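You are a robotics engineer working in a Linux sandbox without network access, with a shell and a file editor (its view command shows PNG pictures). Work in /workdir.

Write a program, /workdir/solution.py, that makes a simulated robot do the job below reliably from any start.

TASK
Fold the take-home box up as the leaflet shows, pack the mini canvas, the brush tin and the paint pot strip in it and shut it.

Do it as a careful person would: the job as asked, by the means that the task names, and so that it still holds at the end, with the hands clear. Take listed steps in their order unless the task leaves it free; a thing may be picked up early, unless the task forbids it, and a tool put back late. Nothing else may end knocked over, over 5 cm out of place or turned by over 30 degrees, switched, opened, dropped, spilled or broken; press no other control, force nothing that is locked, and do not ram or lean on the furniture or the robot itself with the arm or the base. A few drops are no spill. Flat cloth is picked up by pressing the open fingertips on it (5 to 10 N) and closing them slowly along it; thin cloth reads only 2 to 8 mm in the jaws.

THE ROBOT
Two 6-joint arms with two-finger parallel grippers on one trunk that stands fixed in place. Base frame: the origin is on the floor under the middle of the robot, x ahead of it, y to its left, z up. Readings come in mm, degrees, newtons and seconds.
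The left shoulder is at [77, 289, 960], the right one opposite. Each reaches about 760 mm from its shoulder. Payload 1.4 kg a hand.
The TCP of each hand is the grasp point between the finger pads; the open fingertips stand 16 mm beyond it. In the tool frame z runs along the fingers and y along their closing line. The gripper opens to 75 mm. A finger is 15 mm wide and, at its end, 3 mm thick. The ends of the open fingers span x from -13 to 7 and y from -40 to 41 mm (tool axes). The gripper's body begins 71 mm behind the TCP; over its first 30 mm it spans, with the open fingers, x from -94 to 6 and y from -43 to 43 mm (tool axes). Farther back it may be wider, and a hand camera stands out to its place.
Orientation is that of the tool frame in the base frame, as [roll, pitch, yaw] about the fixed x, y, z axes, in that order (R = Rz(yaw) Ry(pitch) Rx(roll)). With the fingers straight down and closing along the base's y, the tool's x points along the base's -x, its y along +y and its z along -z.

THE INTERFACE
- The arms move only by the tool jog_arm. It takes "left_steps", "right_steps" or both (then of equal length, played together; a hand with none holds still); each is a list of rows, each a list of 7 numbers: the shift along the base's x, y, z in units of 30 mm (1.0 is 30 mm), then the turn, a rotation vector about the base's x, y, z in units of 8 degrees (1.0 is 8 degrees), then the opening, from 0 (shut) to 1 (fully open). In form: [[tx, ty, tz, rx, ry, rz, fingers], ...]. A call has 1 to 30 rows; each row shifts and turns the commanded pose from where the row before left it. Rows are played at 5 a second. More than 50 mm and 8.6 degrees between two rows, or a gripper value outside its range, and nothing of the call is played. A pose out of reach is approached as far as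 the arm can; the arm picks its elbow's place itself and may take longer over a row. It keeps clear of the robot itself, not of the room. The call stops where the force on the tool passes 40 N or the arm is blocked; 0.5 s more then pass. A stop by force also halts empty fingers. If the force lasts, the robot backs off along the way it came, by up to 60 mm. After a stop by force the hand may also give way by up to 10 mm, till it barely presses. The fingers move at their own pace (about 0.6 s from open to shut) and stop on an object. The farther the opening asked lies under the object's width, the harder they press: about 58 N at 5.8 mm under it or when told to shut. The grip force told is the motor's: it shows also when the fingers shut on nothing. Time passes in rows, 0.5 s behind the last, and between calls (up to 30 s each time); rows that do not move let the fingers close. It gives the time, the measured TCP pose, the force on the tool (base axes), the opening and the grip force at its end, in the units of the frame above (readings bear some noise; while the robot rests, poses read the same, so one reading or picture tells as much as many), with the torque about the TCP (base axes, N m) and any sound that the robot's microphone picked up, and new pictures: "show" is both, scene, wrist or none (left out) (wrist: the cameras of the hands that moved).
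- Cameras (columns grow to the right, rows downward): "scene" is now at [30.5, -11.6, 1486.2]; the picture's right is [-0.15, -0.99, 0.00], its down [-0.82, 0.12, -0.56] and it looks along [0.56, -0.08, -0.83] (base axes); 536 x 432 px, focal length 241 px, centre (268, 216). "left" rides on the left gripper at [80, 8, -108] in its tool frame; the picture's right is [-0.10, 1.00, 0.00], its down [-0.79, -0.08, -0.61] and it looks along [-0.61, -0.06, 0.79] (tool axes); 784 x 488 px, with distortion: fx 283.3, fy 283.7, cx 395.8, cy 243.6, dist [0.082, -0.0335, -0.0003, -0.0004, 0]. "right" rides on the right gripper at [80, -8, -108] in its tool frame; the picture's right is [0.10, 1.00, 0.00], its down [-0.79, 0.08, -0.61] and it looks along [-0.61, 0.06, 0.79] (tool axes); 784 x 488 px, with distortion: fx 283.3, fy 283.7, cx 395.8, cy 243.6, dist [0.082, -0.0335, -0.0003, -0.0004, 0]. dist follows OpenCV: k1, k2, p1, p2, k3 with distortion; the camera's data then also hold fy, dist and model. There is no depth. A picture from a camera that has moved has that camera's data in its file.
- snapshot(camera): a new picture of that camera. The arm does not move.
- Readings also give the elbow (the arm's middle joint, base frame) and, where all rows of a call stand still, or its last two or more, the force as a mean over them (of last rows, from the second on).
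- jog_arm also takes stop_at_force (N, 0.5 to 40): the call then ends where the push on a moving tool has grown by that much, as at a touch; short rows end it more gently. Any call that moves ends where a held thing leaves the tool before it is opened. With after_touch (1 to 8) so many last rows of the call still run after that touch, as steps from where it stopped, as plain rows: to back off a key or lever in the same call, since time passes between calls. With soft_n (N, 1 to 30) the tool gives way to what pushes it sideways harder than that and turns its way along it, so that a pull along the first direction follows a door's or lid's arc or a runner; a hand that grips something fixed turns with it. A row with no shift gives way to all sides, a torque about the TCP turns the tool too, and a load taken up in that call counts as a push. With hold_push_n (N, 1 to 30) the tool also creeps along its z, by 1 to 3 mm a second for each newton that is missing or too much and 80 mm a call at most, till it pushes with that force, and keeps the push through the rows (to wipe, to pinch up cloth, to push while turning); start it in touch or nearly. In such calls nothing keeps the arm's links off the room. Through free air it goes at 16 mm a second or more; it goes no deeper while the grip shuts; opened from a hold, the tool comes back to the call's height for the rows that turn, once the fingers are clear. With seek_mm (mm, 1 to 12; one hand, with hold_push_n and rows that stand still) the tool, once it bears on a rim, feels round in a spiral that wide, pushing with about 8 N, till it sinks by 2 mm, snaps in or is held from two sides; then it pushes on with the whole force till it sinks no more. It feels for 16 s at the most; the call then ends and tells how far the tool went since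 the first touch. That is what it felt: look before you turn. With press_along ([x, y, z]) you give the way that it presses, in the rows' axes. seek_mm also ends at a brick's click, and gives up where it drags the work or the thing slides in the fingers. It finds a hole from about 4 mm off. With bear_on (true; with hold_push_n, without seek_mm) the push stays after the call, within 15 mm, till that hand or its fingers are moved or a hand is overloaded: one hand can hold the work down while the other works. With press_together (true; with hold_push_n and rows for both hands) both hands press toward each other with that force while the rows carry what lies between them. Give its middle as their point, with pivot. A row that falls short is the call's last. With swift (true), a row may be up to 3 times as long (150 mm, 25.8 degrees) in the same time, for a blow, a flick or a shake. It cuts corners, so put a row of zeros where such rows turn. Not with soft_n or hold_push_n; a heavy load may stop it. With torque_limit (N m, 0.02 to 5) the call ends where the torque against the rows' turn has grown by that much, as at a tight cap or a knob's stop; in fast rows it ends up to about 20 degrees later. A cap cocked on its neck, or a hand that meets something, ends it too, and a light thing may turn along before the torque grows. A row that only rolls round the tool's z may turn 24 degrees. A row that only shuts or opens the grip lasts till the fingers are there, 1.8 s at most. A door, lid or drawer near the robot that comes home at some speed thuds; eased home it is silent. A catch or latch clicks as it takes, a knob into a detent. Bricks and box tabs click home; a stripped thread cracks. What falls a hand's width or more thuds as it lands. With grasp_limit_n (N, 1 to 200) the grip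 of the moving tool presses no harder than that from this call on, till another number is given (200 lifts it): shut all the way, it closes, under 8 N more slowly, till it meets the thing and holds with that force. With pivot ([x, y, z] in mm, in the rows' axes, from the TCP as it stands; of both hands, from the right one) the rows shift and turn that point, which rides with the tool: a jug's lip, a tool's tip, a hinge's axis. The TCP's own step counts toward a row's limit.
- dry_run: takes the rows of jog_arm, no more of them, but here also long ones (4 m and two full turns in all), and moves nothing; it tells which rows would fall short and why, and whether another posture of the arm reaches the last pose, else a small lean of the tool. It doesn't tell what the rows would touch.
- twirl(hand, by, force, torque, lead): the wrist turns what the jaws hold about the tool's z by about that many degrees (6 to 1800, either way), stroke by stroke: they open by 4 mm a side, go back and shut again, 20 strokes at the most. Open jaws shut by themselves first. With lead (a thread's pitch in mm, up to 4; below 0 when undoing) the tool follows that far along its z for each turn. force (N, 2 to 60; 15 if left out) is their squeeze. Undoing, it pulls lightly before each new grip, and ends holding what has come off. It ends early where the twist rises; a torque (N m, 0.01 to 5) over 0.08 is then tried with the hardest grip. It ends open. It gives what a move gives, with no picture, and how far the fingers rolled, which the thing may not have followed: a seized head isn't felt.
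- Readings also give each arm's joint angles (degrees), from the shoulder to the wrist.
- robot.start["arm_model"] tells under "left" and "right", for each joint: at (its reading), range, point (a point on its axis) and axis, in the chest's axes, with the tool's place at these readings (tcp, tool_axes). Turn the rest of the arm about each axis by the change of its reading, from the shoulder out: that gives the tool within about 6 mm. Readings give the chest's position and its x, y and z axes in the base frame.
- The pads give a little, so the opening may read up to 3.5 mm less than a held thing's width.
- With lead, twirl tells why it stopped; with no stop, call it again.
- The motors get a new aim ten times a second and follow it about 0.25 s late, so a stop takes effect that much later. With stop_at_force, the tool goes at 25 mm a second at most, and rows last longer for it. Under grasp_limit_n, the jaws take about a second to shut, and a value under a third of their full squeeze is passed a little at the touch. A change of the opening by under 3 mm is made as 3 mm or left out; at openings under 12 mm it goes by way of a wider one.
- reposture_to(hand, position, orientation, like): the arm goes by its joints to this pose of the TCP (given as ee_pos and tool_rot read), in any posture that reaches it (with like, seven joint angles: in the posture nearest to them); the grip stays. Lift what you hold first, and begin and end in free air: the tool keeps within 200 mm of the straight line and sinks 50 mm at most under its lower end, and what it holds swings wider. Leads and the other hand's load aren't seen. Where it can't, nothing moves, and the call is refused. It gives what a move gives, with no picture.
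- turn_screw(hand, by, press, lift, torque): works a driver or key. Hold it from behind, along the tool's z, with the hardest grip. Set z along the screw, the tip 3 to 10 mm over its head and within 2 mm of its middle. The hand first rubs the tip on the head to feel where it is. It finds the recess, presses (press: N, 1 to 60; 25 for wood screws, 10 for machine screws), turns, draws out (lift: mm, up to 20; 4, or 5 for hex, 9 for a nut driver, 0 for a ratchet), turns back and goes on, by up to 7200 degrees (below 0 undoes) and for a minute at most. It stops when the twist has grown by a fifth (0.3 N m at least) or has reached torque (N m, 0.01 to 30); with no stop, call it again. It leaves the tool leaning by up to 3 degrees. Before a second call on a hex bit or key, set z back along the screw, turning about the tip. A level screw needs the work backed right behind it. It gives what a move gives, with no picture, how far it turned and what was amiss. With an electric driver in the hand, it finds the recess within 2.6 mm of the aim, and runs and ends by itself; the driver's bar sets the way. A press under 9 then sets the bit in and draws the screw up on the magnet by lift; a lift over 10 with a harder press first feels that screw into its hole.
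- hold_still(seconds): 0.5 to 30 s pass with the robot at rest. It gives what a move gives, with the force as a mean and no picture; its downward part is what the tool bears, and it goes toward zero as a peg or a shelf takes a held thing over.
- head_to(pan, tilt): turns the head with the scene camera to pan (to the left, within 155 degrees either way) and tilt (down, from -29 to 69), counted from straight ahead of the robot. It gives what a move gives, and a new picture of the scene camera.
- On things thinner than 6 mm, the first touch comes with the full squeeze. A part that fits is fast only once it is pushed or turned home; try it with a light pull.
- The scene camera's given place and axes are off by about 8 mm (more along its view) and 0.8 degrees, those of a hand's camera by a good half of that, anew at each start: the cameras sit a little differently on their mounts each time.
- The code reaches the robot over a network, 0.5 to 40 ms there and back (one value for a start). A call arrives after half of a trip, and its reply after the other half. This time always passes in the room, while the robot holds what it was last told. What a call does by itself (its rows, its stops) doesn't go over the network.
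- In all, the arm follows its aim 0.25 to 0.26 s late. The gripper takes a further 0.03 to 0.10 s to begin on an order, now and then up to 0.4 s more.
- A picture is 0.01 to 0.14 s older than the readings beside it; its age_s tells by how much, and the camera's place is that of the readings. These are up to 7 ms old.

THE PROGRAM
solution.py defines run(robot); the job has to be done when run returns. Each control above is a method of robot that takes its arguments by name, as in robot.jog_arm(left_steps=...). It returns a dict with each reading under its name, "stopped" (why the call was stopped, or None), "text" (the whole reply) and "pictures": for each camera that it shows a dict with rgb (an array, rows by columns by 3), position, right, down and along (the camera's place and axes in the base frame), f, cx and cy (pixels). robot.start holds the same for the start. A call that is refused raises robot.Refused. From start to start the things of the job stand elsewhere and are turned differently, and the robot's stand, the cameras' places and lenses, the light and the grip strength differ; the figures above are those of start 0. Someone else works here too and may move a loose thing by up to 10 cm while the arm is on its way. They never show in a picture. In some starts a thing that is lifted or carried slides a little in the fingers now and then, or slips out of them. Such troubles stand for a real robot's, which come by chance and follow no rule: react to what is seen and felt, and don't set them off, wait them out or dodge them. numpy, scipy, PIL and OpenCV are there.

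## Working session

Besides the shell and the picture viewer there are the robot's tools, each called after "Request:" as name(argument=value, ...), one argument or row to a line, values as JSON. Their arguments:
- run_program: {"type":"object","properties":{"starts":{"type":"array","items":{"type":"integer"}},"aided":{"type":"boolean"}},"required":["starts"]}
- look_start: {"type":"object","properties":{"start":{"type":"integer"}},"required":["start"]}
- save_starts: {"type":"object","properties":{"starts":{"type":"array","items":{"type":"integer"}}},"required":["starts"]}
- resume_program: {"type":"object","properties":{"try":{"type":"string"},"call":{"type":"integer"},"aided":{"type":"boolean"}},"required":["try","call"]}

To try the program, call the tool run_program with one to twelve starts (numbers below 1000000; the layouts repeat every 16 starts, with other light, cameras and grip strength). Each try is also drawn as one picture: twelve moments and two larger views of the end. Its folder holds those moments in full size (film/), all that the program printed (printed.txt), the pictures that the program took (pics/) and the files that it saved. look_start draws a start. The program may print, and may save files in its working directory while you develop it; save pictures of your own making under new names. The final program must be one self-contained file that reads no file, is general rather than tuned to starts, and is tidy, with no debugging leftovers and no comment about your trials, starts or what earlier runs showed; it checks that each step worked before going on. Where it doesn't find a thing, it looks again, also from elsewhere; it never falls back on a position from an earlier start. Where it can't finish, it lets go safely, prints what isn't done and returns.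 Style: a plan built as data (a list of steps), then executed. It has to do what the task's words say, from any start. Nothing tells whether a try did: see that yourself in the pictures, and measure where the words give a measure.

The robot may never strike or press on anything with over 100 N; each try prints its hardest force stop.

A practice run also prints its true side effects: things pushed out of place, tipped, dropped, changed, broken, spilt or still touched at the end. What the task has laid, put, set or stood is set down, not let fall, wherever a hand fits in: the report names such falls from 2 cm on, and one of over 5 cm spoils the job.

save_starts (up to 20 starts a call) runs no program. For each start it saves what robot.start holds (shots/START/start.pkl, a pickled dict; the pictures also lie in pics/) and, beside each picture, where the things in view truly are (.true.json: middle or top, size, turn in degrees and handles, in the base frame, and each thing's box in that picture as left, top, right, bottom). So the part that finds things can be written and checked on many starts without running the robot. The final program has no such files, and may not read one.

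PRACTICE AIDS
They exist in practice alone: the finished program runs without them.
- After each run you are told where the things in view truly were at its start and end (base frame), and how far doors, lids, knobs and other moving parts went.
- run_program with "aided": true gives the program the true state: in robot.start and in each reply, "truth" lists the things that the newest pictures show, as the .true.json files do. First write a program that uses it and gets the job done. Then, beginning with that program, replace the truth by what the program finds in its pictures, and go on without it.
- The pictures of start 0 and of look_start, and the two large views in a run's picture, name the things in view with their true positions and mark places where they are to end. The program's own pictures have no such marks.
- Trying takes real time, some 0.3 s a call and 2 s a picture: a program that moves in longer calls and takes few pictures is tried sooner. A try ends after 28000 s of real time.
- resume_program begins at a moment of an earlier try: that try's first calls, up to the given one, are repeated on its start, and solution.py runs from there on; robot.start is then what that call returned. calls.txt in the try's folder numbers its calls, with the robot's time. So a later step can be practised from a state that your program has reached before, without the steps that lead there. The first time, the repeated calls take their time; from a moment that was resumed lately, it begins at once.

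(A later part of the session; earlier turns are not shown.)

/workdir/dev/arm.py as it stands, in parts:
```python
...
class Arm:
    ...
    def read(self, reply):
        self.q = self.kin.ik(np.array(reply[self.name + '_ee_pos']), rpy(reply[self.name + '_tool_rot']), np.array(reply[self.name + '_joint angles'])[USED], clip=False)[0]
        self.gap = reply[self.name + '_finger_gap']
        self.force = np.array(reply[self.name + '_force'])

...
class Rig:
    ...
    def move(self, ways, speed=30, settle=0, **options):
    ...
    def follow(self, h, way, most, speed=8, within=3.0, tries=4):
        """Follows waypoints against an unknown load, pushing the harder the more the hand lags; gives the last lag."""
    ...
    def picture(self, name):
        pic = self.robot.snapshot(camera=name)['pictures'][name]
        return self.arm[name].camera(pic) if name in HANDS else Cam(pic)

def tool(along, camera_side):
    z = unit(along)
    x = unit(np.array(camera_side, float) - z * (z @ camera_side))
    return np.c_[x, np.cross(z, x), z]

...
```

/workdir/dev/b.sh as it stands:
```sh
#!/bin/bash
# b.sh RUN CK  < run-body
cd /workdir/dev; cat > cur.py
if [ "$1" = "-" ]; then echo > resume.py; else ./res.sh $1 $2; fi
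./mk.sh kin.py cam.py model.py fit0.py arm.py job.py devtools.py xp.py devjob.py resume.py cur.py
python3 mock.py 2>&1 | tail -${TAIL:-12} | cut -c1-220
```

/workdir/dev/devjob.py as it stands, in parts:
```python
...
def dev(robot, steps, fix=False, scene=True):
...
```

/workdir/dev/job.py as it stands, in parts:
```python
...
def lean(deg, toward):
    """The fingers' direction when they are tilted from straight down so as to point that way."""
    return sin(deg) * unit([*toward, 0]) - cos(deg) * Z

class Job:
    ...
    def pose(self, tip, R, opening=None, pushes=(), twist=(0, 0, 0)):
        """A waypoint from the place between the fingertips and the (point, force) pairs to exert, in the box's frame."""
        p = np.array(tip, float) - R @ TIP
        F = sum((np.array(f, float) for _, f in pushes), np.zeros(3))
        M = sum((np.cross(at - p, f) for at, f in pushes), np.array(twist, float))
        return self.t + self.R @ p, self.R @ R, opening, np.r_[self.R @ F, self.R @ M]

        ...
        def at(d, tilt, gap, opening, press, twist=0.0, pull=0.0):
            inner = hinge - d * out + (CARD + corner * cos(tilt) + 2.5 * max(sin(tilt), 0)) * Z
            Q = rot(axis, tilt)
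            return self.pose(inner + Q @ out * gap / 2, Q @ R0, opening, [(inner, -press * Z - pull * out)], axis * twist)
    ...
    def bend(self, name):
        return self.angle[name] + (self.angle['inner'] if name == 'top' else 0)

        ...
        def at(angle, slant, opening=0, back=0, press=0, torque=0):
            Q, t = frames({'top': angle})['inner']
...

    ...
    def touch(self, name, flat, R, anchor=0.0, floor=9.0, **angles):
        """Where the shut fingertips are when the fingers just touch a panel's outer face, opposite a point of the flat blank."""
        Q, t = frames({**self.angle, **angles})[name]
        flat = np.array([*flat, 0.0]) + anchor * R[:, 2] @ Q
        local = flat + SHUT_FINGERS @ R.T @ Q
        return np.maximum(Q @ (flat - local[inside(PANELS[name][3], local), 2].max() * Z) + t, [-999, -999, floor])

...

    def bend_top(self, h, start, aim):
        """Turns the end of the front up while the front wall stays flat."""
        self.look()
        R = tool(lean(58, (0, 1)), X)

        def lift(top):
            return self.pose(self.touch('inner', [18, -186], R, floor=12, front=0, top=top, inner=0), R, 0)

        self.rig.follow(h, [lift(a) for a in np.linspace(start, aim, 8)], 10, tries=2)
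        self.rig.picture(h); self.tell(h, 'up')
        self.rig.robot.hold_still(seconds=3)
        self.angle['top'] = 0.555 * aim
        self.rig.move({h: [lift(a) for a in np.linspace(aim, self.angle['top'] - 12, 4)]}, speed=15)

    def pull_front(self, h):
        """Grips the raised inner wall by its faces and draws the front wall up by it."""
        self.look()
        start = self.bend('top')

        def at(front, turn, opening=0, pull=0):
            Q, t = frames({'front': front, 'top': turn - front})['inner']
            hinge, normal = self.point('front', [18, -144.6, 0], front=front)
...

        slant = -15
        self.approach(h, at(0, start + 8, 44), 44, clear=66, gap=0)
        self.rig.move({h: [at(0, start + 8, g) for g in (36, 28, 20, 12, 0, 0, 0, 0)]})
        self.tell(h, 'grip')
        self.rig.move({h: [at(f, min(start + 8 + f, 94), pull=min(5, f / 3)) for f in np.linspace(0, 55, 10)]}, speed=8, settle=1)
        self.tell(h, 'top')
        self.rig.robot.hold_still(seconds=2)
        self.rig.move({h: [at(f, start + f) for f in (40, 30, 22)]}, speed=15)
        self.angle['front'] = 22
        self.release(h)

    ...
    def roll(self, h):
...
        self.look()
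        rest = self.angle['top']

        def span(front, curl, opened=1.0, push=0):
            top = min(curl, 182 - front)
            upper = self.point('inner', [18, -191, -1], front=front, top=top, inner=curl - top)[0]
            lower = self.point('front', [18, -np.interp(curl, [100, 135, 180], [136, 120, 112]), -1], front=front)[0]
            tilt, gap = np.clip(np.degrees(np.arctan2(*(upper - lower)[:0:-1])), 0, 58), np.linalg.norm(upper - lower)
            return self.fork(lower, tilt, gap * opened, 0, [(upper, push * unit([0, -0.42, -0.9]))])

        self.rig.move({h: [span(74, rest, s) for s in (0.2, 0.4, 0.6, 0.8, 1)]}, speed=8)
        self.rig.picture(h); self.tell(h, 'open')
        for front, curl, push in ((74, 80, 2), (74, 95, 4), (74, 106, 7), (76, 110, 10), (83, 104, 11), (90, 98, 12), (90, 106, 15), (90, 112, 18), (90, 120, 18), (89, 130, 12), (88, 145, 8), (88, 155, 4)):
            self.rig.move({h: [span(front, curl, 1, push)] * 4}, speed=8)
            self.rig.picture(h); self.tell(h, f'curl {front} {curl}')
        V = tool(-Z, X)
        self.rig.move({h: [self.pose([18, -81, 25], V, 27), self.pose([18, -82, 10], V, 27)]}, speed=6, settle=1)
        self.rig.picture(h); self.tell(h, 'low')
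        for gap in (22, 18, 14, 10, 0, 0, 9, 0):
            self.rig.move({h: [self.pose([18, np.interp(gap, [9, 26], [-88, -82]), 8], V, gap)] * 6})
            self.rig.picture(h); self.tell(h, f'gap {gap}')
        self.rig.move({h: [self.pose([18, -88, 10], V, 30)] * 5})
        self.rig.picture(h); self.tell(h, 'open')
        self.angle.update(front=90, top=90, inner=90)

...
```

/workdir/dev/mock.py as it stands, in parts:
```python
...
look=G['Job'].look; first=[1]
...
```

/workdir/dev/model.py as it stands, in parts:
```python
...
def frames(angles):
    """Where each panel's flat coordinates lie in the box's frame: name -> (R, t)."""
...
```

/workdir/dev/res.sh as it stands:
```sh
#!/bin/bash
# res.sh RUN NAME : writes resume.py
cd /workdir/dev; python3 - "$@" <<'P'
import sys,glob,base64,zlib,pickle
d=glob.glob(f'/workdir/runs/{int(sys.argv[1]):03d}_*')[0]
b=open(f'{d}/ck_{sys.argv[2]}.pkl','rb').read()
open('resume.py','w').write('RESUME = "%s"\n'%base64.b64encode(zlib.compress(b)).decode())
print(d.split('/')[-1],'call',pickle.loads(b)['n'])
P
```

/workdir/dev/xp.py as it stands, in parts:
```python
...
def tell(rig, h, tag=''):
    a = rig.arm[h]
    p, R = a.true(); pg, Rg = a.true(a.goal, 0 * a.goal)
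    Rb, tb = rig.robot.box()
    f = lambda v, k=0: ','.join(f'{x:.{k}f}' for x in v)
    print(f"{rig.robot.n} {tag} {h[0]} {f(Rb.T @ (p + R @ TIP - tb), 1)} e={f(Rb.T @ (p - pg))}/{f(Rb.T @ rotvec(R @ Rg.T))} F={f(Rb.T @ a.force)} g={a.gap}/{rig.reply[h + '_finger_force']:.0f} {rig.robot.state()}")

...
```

View /workdir/pics/a.png

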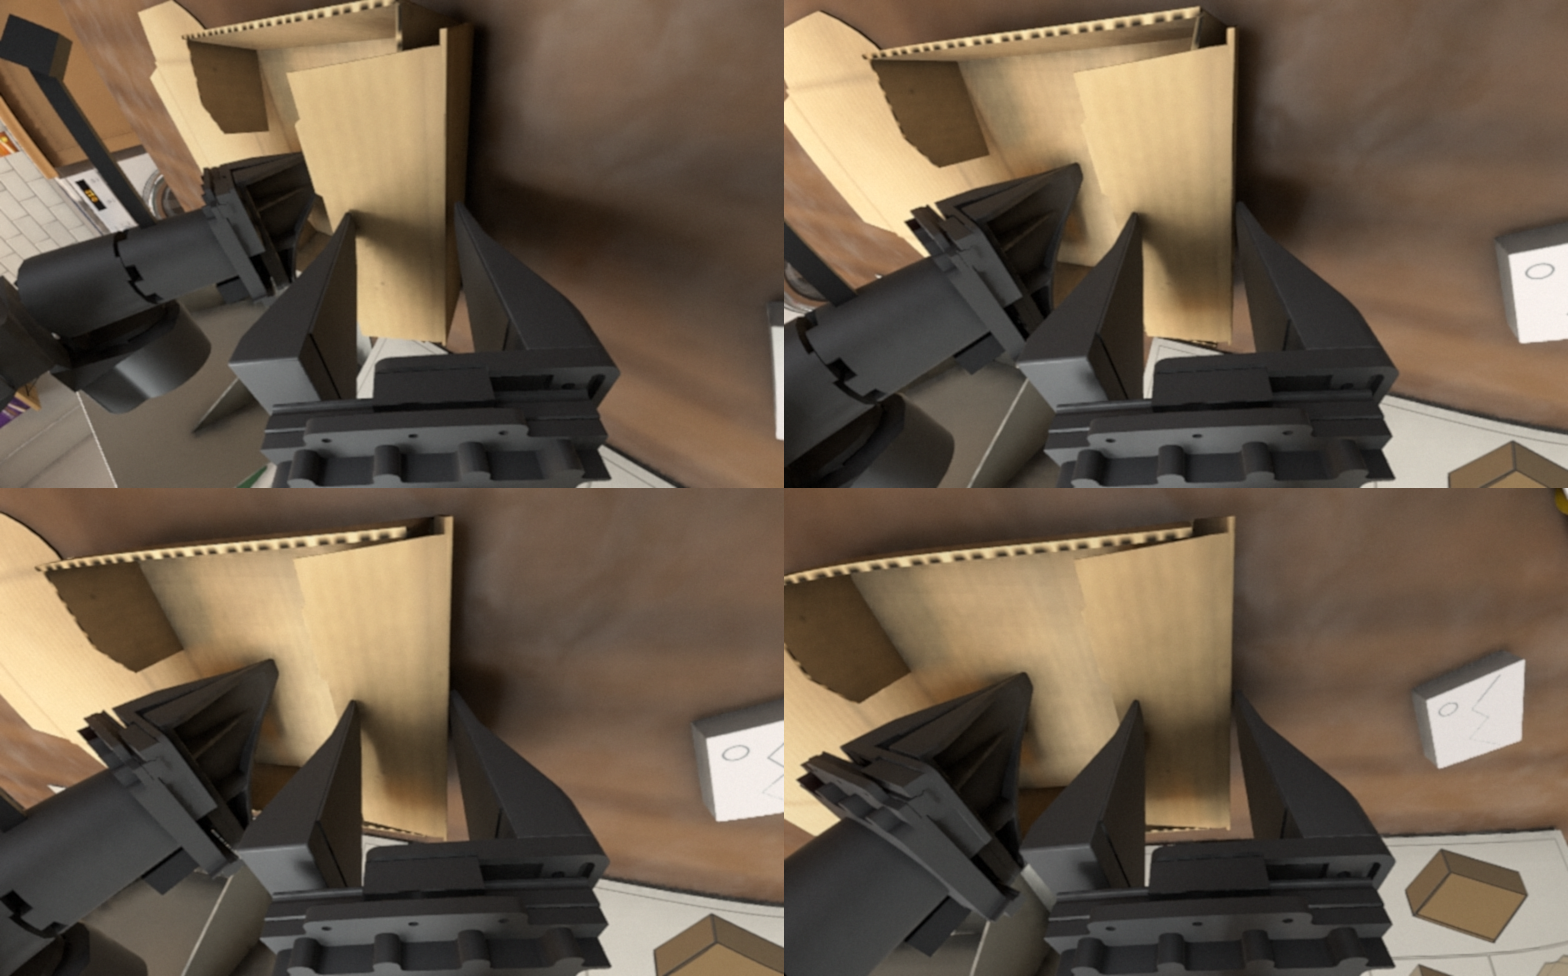

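```bash
cd /workdir/dev; python3 - <<'E'
s=open('job.py').read()
old=s[s.index("    def bend_top(self"):s.index("    def pull_front(self")]
new='''    def bend_top(self, h, start, aim):
        """Turns the end of the front up while the front wall stays flat."""
        self.look()

        def lift(curl):
            R, top = tool(lean(np.interp(curl, [110, 160], [58, 40]), (0, 1)), X), min(curl, 120)
            return self.pose(self.touch('inner', [18, -186], R, floor=12, front=0, top=top, inner=curl - top), R, 0)

        self.rig.follow(h, [lift(a) for a in np.linspace(start, aim, int((aim - start) / 10) + 1)], 15, tries=2)
        self.rig.picture(h); self.tell(h, 'up')
        self.rig.robot.hold_still(seconds=3)
        self.angle.update(top=0.555 * min(aim, 110), inner=0.4 * max(0, aim - 120))
        self.rig.move({h: [lift(a) for a in np.linspace(aim, self.bend('top') - 12, 6)]}, speed=15)

'''
s=s.replace(old,new)
s=s.replace("Q, t = frames({'front': front, 'top': turn - front})['inner']","Q, t = frames({'front': front, 'top': turn - front - 15, 'inner': 15})['inner']")
s=s.replace("at(0, start + 8, 44)","at(0, start, 44)").replace("at(0, start + 8, g)","at(0, start, g)").replace("min(start + 8 + f, 94)","min(start + f, 94)").replace("at(f, start + f) for f in (40, 30, 22)","at(f, 94) for f in (40, 30, 20)").replace("np.linspace(0, 55, 10)","np.linspace(0, 50, 10)").replace("pull=min(5, f / 3)","pull=min(4, f / 3)")
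s=s.replace("rest = self.angle['top']\n","rest = self.bend('top')\n")
s=s.replace("top = min(curl, 182 - front)","top = np.interp(curl, [83, 130], [60, 80])").replace("[18, -191, -1]","[18, -188, -1]")
old=s[s.index("        self.rig.move({h: [span(74, rest, s)"):s.index("            self.rig.move({h: [span(front, curl, 1, push)]")]
new='''        self.rig.move({h: [span(80, rest - 5, s) for s in (0.2, 0.4, 0.6, 0.8, 1)]}, speed=8)
        self.rig.picture(h); self.tell(h, 'open')
        for front, curl, push in ((82, 90, 2), (82, 102, 4), (84, 114, 7), (86, 126, 9), (88, 138, 9), (88, 148, 7), (88, 156, 4)):
'''
s=s.replace(old,new)
open('job.py','w').write(s)
E
TAIL=30 ./b.sh 51 h <<'E'
STEPS=[('bend_top','left',45,176),('ck','o'),('pull_front','left'),('ck','p'),('lift_front','left'),('ck','u'),('roll','left'),('ck','w'),('park','left'),('rise','right'),('seat','right'),('park','right'),('ck','f')]
def run(robot): dev(robot, STEPS)
E
```

```text
051_start3 call 227
  near: ('bend_top', 'left', 45) [('l fing inner', 0)]
  near: ('roll', 'left') [('l fing inner', 2)]

mock ok: sim 124s cpu 1.2s
```

```bash
cd /workdir; ls; wc -l dev/*.py solution.py; cat dev/b.sh
```

```text
__pycache__
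dev
lay.py
pics
runs
shots
solution.py
start0
   318 dev/arm.py
    85 dev/base0.py
    40 dev/cam.py
     2 dev/cur.py
    42 dev/devjob.py
    63 dev/devtools.py
    16 dev/e1.py
    29 dev/e2.py
    53 dev/e3.py
    26 dev/e4.py
    25 dev/e5.py
    31 dev/e6.py
    34 dev/e7.py
    99 dev/fit0.py
   358 dev/job.py
    70 dev/kin.py
     9 dev/lg.py
    26 dev/load.py
    60 dev/mock.py
    40 dev/model.py
    34 dev/r1.py
     7 dev/r2.py
    15 dev/r3.py
    14 dev/r4.py
    22 dev/r5.py
     1 dev/resume.py
    24 dev/sheet.py
    16 dev/t1.py
     9 dev/t10.py
    12 dev/t11.py
    32 dev/t2.py
    12 dev/t3.py
    13 dev/t4.py
    18 dev/t5.py
    29 dev/t6.py
    31 dev/t7.py
    21 dev/t8.py
    37 dev/t9.py
    60 dev/xp.py
  1093 solution.py
  2926 total
#!/bin/bash
# b.sh RUN CK  < run-body
cd /workdir/dev; cat > cur.py
if [ "$1" = "-" ]; then echo > resume.py; else ./res.sh $1 $2; fi
./mk.sh kin.py cam.py model.py fit0.py arm.py job.py devtools.py xp.py devjob.py resume.py cur.py
python3 mock.py 2>&1 | tail -${TAIL:-12} | cut -c1-220
```

```bash
cd /workdir/dev; cat job.py
```

```text
SAFE = 110.0
SHUT_FINGERS = np.array([(x, s * np.interp(d, [0, 20, 61], [2.6, 6, 24]), -d) for d in range(0, 62, 2) for x in (5, -5 - d) for s in (1, -1)])
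CREASE_TORQUE = 420.0
# panel: (middle of its hinge, way out from the hinge, width)
FLAPS = {
    'sideN': ((86.4, 0), (1, 0), 53.3), 'sideF': ((-86.4, 0), (-1, 0), 53.3),
    'wingN': ((82.5, 240), (1, 0), 43.5), 'wingF': ((-82.5, 240), (-1, 0), 43.5),
    'flap': ((0, 316), (0, 1), 45.0), 'top': ((22, -135), (0, -1), 65.6),
}

def sin(deg):
    return np.sin(np.radians(deg))

def cos(deg):
    return np.cos(np.radians(deg))

def lean(deg, toward):
    """The fingers' direction when they are tilted from straight down so as to point that way."""
    return sin(deg) * unit([*toward, 0]) - cos(deg) * Z

class Job:
    def __init__(self, rig):
        self.rig = rig
        rig.job = self
        self.R, self.t = np.eye(3), np.zeros(3)
        self.angle = {name: 0.0 for name in PANELS}

    def pose(self, tip, R, opening=None, pushes=(), twist=(0, 0, 0)):
        """A waypoint from the place between the fingertips and the (point, force) pairs to exert, in the box's frame."""
        p = np.array(tip, float) - R @ TIP
        F = sum((np.array(f, float) for _, f in pushes), np.zeros(3))
        M = sum((np.cross(at - p, f) for at, f in pushes), np.array(twist, float))
        return self.t + self.R @ p, self.R @ R, opening, np.r_[self.R @ F, self.R @ M]

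    def rise(self, *hands, height=SAFE):
        ways = {}
        for h in hands:
            arm = self.rig.arm[h]
            p, R = arm.true(arm.goal, 0 * arm.goal)
            if p[2] < TABLE + height + 10:
                up = np.r_[p[:2], TABLE + height + 16]
                upright = from_rotvec(rotvec(tool(-Z, R[:, 0]) @ R.T)) @ R
                ways[h] = [(up, R if arm.slack([(up, R)]) > 1 else upright)]
        if ways:
            self.rig.move(ways)

    def park(self, *hands):
        self.rise(*hands)
        self.rig.swing({h: (np.array([280.0, 300 if h == 'left' else -300, 900]), rot(Y, -10) @ DOWN, 75) for h in hands})

    def approach(self, h, waypoint, opening=75, clear=70, gap=8):
        """Brings a hand to rest just over a waypoint."""
        p, R = waypoint[:2]
        here = self.rig.arm[h].true()
        if np.linalg.norm(here[0] - p) > 60 or np.linalg.norm(rotvec(R @ here[1].T)) > 35:
            clear += max(0, max((part @ R[2]).min() * -1 for part in hand_parts(opening)) - 16)
            self.rise(h, height=clear)
            self.rig.swing({h: (np.r_[p[:2], max(p[2] + gap, TABLE + clear + 16)], R, opening)})
        self.rig.go(h, p + gap * Z, R, opening, settle=1)

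    def easiest(self, h, plan, choices):
        """The first of the choices whose waypoints the arm reaches with room to spare."""
        slacks = []
        for choice in choices:
            way = plan(choice)
            slacks.append(self.rig.arm[h].slack([(np.r_[way[0][0][:2], TABLE + 95], way[0][1])] + way[::max(1, len(way) // 4)] + way[-1:]))
            if slacks[-1] > 6:
                break
        if max(slacks) < 6: print('   choice', np.argmax(slacks), round(max(slacks)))
        return choices[int(np.argmax(slacks))]

    def drag(self, h, at, to):
        self.look()
        R = self.R.T @ DOWN
        tip, shift = np.array([*at, CARD]), self.R.T @ [*(to - self.t[:2]), 0]
        self.approach(h, self.pose(tip, R))
        push = -10 * Z + 4.5 * unit(shift)
        self.rig.move({h: [self.pose(tip, R), self.pose(tip, R, None, [(tip, -10 * Z)])]}, speed=5)
        self.rig.move({h: [self.pose(tip, R, None, [(tip, push)]), self.pose(tip + shift, R, None, [(tip + shift, push)]), self.pose(tip + shift, R)]}, speed=12)
        self.t = self.t + self.R @ shift
        self.tell(h, 'dragged')
        self.rise(h, height=30)

    def roller(self, name, R0):
        """Waypoints for a hand with one fingertip on the card, d inside a crease, tilted about that tip."""
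        hinge, out, _ = FLAPS[name]
        hinge, out = np.array([*hinge, 0.0]), np.array([*out, 0.0])
        axis = np.cross(out, Z)
        corner = 5 * abs(R0[2, 0])

        def at(d, tilt, gap, opening, press, twist=0.0, pull=0.0):
            inner = hinge - d * out + (CARD + corner * cos(tilt) + 2.5 * max(sin(tilt), 0)) * Z
            Q = rot(axis, tilt)
            return self.pose(inner + Q @ out * gap / 2, Q @ R0, opening, [(inner, -press * Z - pull * out)], axis * twist)
        return at

    def pinch_plan(self, name, start, aim, tilt, R0):
        """Pinches a flat panel between its crease and its edge and tips it up."""
        at, w = self.roller(name, R0), FLAPS[name][2]
        def shut(gap, *rest):
            return at((gap - w) / 2 + 1.5, -2, gap, *rest)
        way = [shut(75, 75, 0), shut(75, 75, 8, -200)]
        way += [shut(g, g, 8, -200) for g in np.linspace(75, w + 4.5, int((70.5 - w) / 4) + 1)[1:]]
        way += [shut(w + 4.5, None, 23, -200)] + [shut(w + 1.5, g, 23, -200, 4) for g in (w + 0.7, w + 0.7, w - 2.6, w - 2.6)]
        way += [at(1, t, w + 1, w - 2.6, 22, 100 + 20 * t, 6) for t in (3, 8)]
        way += [at(1, t, w + 1, w - 6, np.interp(t, [15, 40], [22, 18]), min(480, 100 + 20 * t), np.interp(t, [15, 40], [6, 2])) for t in np.linspace(8, tilt, 9)]
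        back = [at(1, tilt, w + 1, w + 6, 8), at(3, tilt * 0.7, w + 8, 75, 3), at(8, 10, 75, 75, 0)]
        return way, back, tilt

    def roll_plan(self, name, start, aim, tilt, R0):
        """One fingertip holds the card down inside the crease while the other finger rolls the raised panel over."""
        at, w = self.roller(name, R0), FLAPS[name][2]
        d = min(w - 3, 70 - w * cos(start))
        height = min(w * sin(start), w * sin(62) - d * sin(tilt))

        def rolled(phi):
            turn = np.degrees(np.arcsin((height + d * sin(phi)) / w))
            return phi + turn, min(75, w * cos(turn) + d * cos(phi) + 1.4 * sin(turn))

        first = rolled(0)[1]
        way = [at(d, 0, 75, 75, 0), at(d, 0, 75, 75, 20)]
        way += [at(d, 0, g, g - 2, 20) for g in np.linspace(75, first, int((75 - first) / 3.2) + 2)[1:]]
        for phi in np.linspace(3, tilt, 14):
            angle, gap = rolled(phi)
            way += [at(d, phi, gap, gap - 1 - 2 * cos(angle - phi), np.interp(phi, [15, 40], [22, 18]), np.clip(100 + 20 * (angle - start), 0, CREASE_TORQUE), 2)]
        if angle - tilt > 52:
            limit = tilt + 90 + np.degrees(np.arcsin(max(0, d * cos(tilt) - 5) / w))
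            angle = max(angle, min(aim, limit, 180 if d > 35 else tilt + 90))
            over = angle - tilt - 90
            last = d * cos(tilt) - w * sin(over) + 1.4 if over < 0 else (1.4 + d * sin(angle) + 3.3 * cos(angle)) / cos(over)
            way += [at(d, tilt, g, g - 2, 22, CREASE_TORQUE) for g in np.linspace(gap, last, int((gap - last) / 3.2) + 1)[1:]]
            gap = last
        back = [at(d, tilt - (tilt - 10) * s, gap + (75 - gap) * s, gap + (75 - gap) * s, 10 - 7 * s, 200 - 200 * s) for s in np.linspace(0, 1, 8)[1:]]
        return way, back + [at(d, 5, 75, 75, 0)], angle

    def bend(self, name):
        return self.angle[name] + (self.angle['inner'] if name == 'top' else 0)

    def stroke(self, h, name, aim):
        arm, out, start = self.rig.arm[h], [*FLAPS[name][1], 0], self.bend(name)
        plan, leans = (self.pinch_plan, [0]) if start < 9 else (self.roll_plan, [0, 15, -15, 28, -28])
        options = []
        for tilt in (48, 44, 40, 35, 30, 25)[2 if name == 'top' else int(start < 9):]:
            for lean in leans:
                for side in (1, -1):
                    R0 = rot(out, lean) @ tool(-Z, side * np.cross(out, Z))
                    way, back, angle = plan(name, start, aim, tilt, R0)
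                    slack = arm.slack([way[0], way[-1]])
                    options.append((min(angle, aim) - tilt / 4 - abs(lean) / 3 + min(slack, 8) - 200 * (slack < 2), way, back, angle, lean, side, tilt))
        score, way, back, angle, lean, side, tilt = max(options, key=lambda o: o[0])
        print(f'stroke {name} from {start:.0f} to {angle:.0f} tilt {tilt} lean {lean} side {side} score {score:.0f}')
        self.approach(h, way[0])
        self.rig.move({h: way}, speed=6)
        self.tell(h, 'top')
        self.rig.robot.hold_still(seconds=4)
        self.rig.move({h: back}, speed=15)
        self.angle[name] = 0.555 * angle

    def crease(self, h, name, rest):
        for _ in range(5):
            self.look()
            if self.bend(name) > rest - 4:
                return
            self.stroke(h, name, rest / 0.555)

    def point(self, name, flat, **angles):
        """Where a point of the flat blank lies in the box's frame, and the outward normal of its panel."""
        R, t = frames({**self.angle, **angles})[name]
        return R @ flat + t, -R[:, 2]

    def hold(self, h, at, tilt=42, press=18):
        """Presses the flat card down with the shut fingers, leaning away from the other hand."""
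        self.look()
        tip, toward = np.array([*at, CARD + 1]), 1 if h == 'left' else -1
        R = self.easiest(h, lambda R: [self.pose(tip, R)], [rot(Y, k) @ tool(lean(tilt, (0, toward)), X) for k in (0, 10, 20, 30)])
        self.approach(h, self.pose(tip, R), 0, clear=80)
        self.rig.move({h: [self.pose(tip, R), self.pose(tip, R, None, [(tip, -press * Z)])]}, speed=5)
        self.tell(h, 'hold')

    def curl(self, h, aim):
        """Grips the inner wall by its faces and turns it up, keeping its crease down on the table."""
        self.look()

        def at(angle, slant, opening=0, back=0, press=0, torque=0):
            Q, t = frames({'top': angle})['inner']
            return self.pose(Q @ [18, -180, CARD / 2] + t - back * Y, Q @ tool([sin(slant), cos(slant), 0], X), opening, [(np.array([18, -144, 0]), -press * Z)], -torque * X)

        slant = self.easiest(h, lambda k: [at(a, k) for a in (32, 70, aim)], (0, -10, -20))
        def scoop(y, press=0):
            R = rot(X, 58) @ tool([sin(slant), 0, -cos(slant)], X)
            lower = np.array([18, y, 2.5 + 5 * abs(R[2, 0])])
            return self.pose(lower + 18 * rot(X, 58) @ Y, R, 36, [(lower, -press * Z)])

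        self.approach(h, scoop(-222), 36, clear=50, gap=4)
        self.rig.move({h: [scoop(-222, 4), scoop(-182, 4)]}, speed=6)
        self.tell(h, 'under')
        self.rig.move({h: [at(32, slant, g) for g in (30, 22, 15, 8, 0, 0, 0, 0)]}, speed=8)
        self.tell(h, 'grip')
        self.rig.move({h: [at(a, slant, press=min(12, a - 30), torque=min(300, 20 * (a - 32))) for a in np.linspace(32, aim, 14)]}, speed=10, settle=1)
        self.tell(h, 'top')
        self.rig.robot.hold_still(seconds=3)
        rest = 0.555 * aim
        self.rig.move({h: [at(a, slant) for a in np.linspace(aim, rest, 6)]}, speed=15)
        self.angle['top'] = rest
        self.release(h)

    def release(self, h):
        arm = self.rig.arm[h]
        p, R = arm.true(arm.goal, 0 * arm.goal)
        self.rig.move({h: [(p, R)] + [(p, R, 20)] * 3 + [(p - 32 * R[:, 2], R)]})
        self.rise(h, height=60)

    def touch(self, name, flat, R, anchor=0.0, floor=9.0, **angles):
        """Where the shut fingertips are when the fingers just touch a panel's outer face, opposite a point of the flat blank."""
        Q, t = frames({**self.angle, **angles})[name]
        flat = np.array([*flat, 0.0]) + anchor * R[:, 2] @ Q
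        local = flat + SHUT_FINGERS @ R.T @ Q
        return np.maximum(Q @ (flat - local[inside(PANELS[name][3], local), 2].max() * Z) + t, [-999, -999, floor])

    def tuck(self, h, name, rest):
        """Grips an ear from above and turns it inward, far enough that it springs back to its place."""
        self.look()
        sx, sy, side = (1 if name[-1] == 'N' else -1), (1 if name[0] == 'b' else -1), 'side' + name[-1]
        start, aim = self.angle[name], 22 + (rest - 8) / 0.61

        def at(angle, grip, opening=0, torque=0):
            facing, tilt, ahead = grip
            Q, t = frames({side: 89, name: max(angle, ahead)})[name]
            tip = Q @ [sx * 117, sy * (128 + 10 * facing), CARD / 2] + t
            R = Q @ tool([-sx * cos(tilt), sy * sin(tilt), 0], facing * sy * Y)
            return self.pose(tip, R, opening, twist=torque * sx * sy * Z)

        grip = self.easiest(h, lambda g: [at(a, g) for a in np.linspace(start, aim, 5)], [(f, k, ahead) for k in (0, -12) for ahead in (0, 12, 24) for f in (-1, 1)])
        self.approach(h, at(start, grip), 70, clear=72, gap=0)
        self.rig.move({h: [at(start, grip, g) for g in (60, 50, 40, 30, 22, 15, 8, 0, 0, 0, 0)]})
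        self.tell(h, f'grip {grip}')
        self.rig.move({h: [at(a, grip, 0, min(170, 8 * (a - start))) for a in np.linspace(start, aim, 20)]}, speed=10, settle=1)
        self.tell(h, 'top')
        self.rig.robot.hold_still(seconds=3)
        self.rig.move({h: [at(a, grip) for a in np.linspace(aim, rest, 6)] + [at(rest, grip, 26)] * 4}, speed=15)
        self.angle[name] = rest
        self.rise(h, height=72)

    def fork(self, lower, tilt, gap, slant=0, pushes=()):
        """A waypoint at the front wall, from the place of the outer fingertip."""
        return self.pose(lower + gap / 2 * rot(X, tilt) @ Y, rot(X, tilt) @ rot(Y, slant) @ tool(-Z, X), gap, pushes)

    def prop(self, h, helper):
        """The helper lifts the blank by a side wall, so that the shut fingers can go under the end of the front."""
        self.look()

        def at(side, facing, opening, raised=0):
            Q, t = frames({side: 88})[side]
            tip = Q @ [FLAPS[side][1][0] * 116, 10, CARD / 2] + t
            S = rot(X, -raised)
            return self.pose(S @ (tip - 361 * Y) + 361 * Y, S @ tool(-Z, facing * Y), opening)

        grip = self.easiest(helper, lambda g: [at(*g, 0)], [(side, f) for side in ('sideN', 'sideF') for f in (1, -1)])
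        self.approach(helper, at(*grip, 50), 50, clear=72, gap=0)
        self.rig.move({helper: [at(*grip, g) for g in (40, 30, 22, 15, 8, 0, 0, 0, 0)]})
        self.rig.move({helper: [at(*grip, 0, 3.5)]}, speed=8, settle=1)
        self.tell(helper, 'lifted')
        R = tool(lean(58, (0, 1)), X)
        self.approach(h, self.pose([18, -225, 14], R), 0, clear=50, gap=2)
        self.rig.move({h: [self.pose([18, -183, 14], R)]}, speed=8, settle=1)
        self.tell(h, 'under')
        self.rig.move({helper: [at(*grip, 0, 2.5)] + [at(*grip, 30, 2.5)] * 4}, speed=8)
        self.rise(helper, height=80)

    def ck(self, name):
        self.rig.robot.ckpt(name, job={k: v for k, v in vars(self).items() if k != 'rig'})

    def bend_top(self, h, start, aim):
        """Turns the end of the front up while the front wall stays flat."""
        self.look()

        def lift(curl):
            R, top = tool(lean(np.interp(curl, [110, 160], [58, 40]), (0, 1)), X), min(curl, 120)
            return self.pose(self.touch('inner', [18, -186], R, floor=12, front=0, top=top, inner=curl - top), R, 0)

        self.rig.follow(h, [lift(a) for a in np.linspace(start, aim, int((aim - start) / 10) + 1)], 15, tries=2)
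        self.rig.picture(h); self.tell(h, 'up')
        self.rig.robot.hold_still(seconds=3)
        self.angle.update(top=0.555 * min(aim, 110), inner=0.4 * max(0, aim - 120))
        self.rig.move({h: [lift(a) for a in np.linspace(aim, self.bend('top') - 12, 6)]}, speed=15)

    def pull_front(self, h):
        """Grips the raised inner wall by its faces and draws the front wall up by it."""
        self.look()
        start = self.bend('top')

        def at(front, turn, opening=0, pull=0):
            Q, t = frames({'front': front, 'top': turn - front - 15, 'inner': 15})['inner']
            hinge, normal = self.point('front', [18, -144.6, 0], front=front)
            return self.pose(Q @ [18, -176, CARD / 2] + t, Q @ tool([sin(slant), cos(slant), 0], X), opening, [(hinge, -pull * normal)])

        slant = -15
        self.approach(h, at(0, start, 44), 44, clear=66, gap=0)
        self.rig.move({h: [at(0, start, g) for g in (36, 28, 20, 12, 0, 0, 0, 0)]})
        self.tell(h, 'grip')
        self.rig.move({h: [at(f, min(start + f, 94), pull=min(4, f / 3)) for f in np.linspace(0, 50, 10)]}, speed=8, settle=1)
        self.tell(h, 'top')
        self.rig.robot.hold_still(seconds=2)
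        self.rig.move({h: [at(f, 94) for f in (40, 30, 20)]}, speed=15)
        self.angle['front'] = 22
        self.release(h)

    def lift_front(self, h):
        """Raises the front wall with the shut fingers."""
        self.look()
        R, rest = tool(lean(58, (0, 1)), X), self.angle['top']

        def lift(front, out):
            return self.pose(np.maximum(self.point('front', [18, -91.6 - out, -4], front=front)[0], [-99, -999, 9]), R, 0)

        self.approach(h, lift(0, 85), 0, clear=90, gap=4)
        self.rig.follow(h, [lift(f, out) for f, out in ((0, 65), (0, 48), (15, 46), (30, 45), (45, 45), (56, 45), (67, 45), (77, 45), (84, 45))], 10, tries=2)
        self.rig.picture(h); self.tell(h, 'up')

    def roll(self, h):
        """Rolls the wall top and the inner wall over the ears and squeezes."""
        self.look()
        rest = self.bend('top')

        def span(front, curl, opened=1.0, push=0):
            top = np.interp(curl, [83, 130], [60, 80])
            upper = self.point('inner', [18, -188, -1], front=front, top=top, inner=curl - top)[0]
            lower = self.point('front', [18, -np.interp(curl, [100, 135, 180], [136, 120, 112]), -1], front=front)[0]
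            tilt, gap = np.clip(np.degrees(np.arctan2(*(upper - lower)[:0:-1])), 0, 58), np.linalg.norm(upper - lower)
            return self.fork(lower, tilt, gap * opened, 0, [(upper, push * unit([0, -0.42, -0.9]))])

        self.rig.move({h: [span(80, rest - 5, s) for s in (0.2, 0.4, 0.6, 0.8, 1)]}, speed=8)
        self.rig.picture(h); self.tell(h, 'open')
        for front, curl, push in ((82, 90, 2), (82, 102, 4), (84, 114, 7), (86, 126, 9), (88, 138, 9), (88, 148, 7), (88, 156, 4)):
            self.rig.move({h: [span(front, curl, 1, push)] * 4}, speed=8)
            self.rig.picture(h); self.tell(h, f'curl {front} {curl}')
        V = tool(-Z, X)
        self.rig.move({h: [self.pose([18, -81, 25], V, 27), self.pose([18, -82, 10], V, 27)]}, speed=6, settle=1)
        self.rig.picture(h); self.tell(h, 'low')
        for gap in (22, 18, 14, 10, 0, 0, 9, 0):
            self.rig.move({h: [self.pose([18, np.interp(gap, [9, 26], [-88, -82]), 8], V, gap)] * 6})
            self.rig.picture(h); self.tell(h, f'gap {gap}')
        self.rig.move({h: [self.pose([18, -88, 10], V, 30)] * 5})
        self.rig.picture(h); self.tell(h, 'open')
        self.angle.update(front=90, top=90, inner=90)

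    def seat(self, h):
        """Presses the wall top down, so that the tabs go home."""
        self.look()
        tip = np.array([0, -88, 57.0])
        R = self.easiest(h, lambda R: [self.pose(tip, R)], [tool(-Z, s * Y) for s in (1, -1)])
        self.approach(h, self.pose(tip, R), 50, clear=80, gap=10)
        for F in (0, 8, 16, 24, 30):
            self.rig.move({h: [self.pose(tip, R, 50, [(tip, -F * Z)])] * 5}, speed=5)
            self.rig.picture(h); self.tell(h, f'F{F}')
        self.rig.robot.hold_still(seconds=3)
        self.rig.move({h: [self.pose(tip, R), self.pose(tip + 30 * Z, R)]})
        self.rig.picture(h); self.tell(h, 'off')
```

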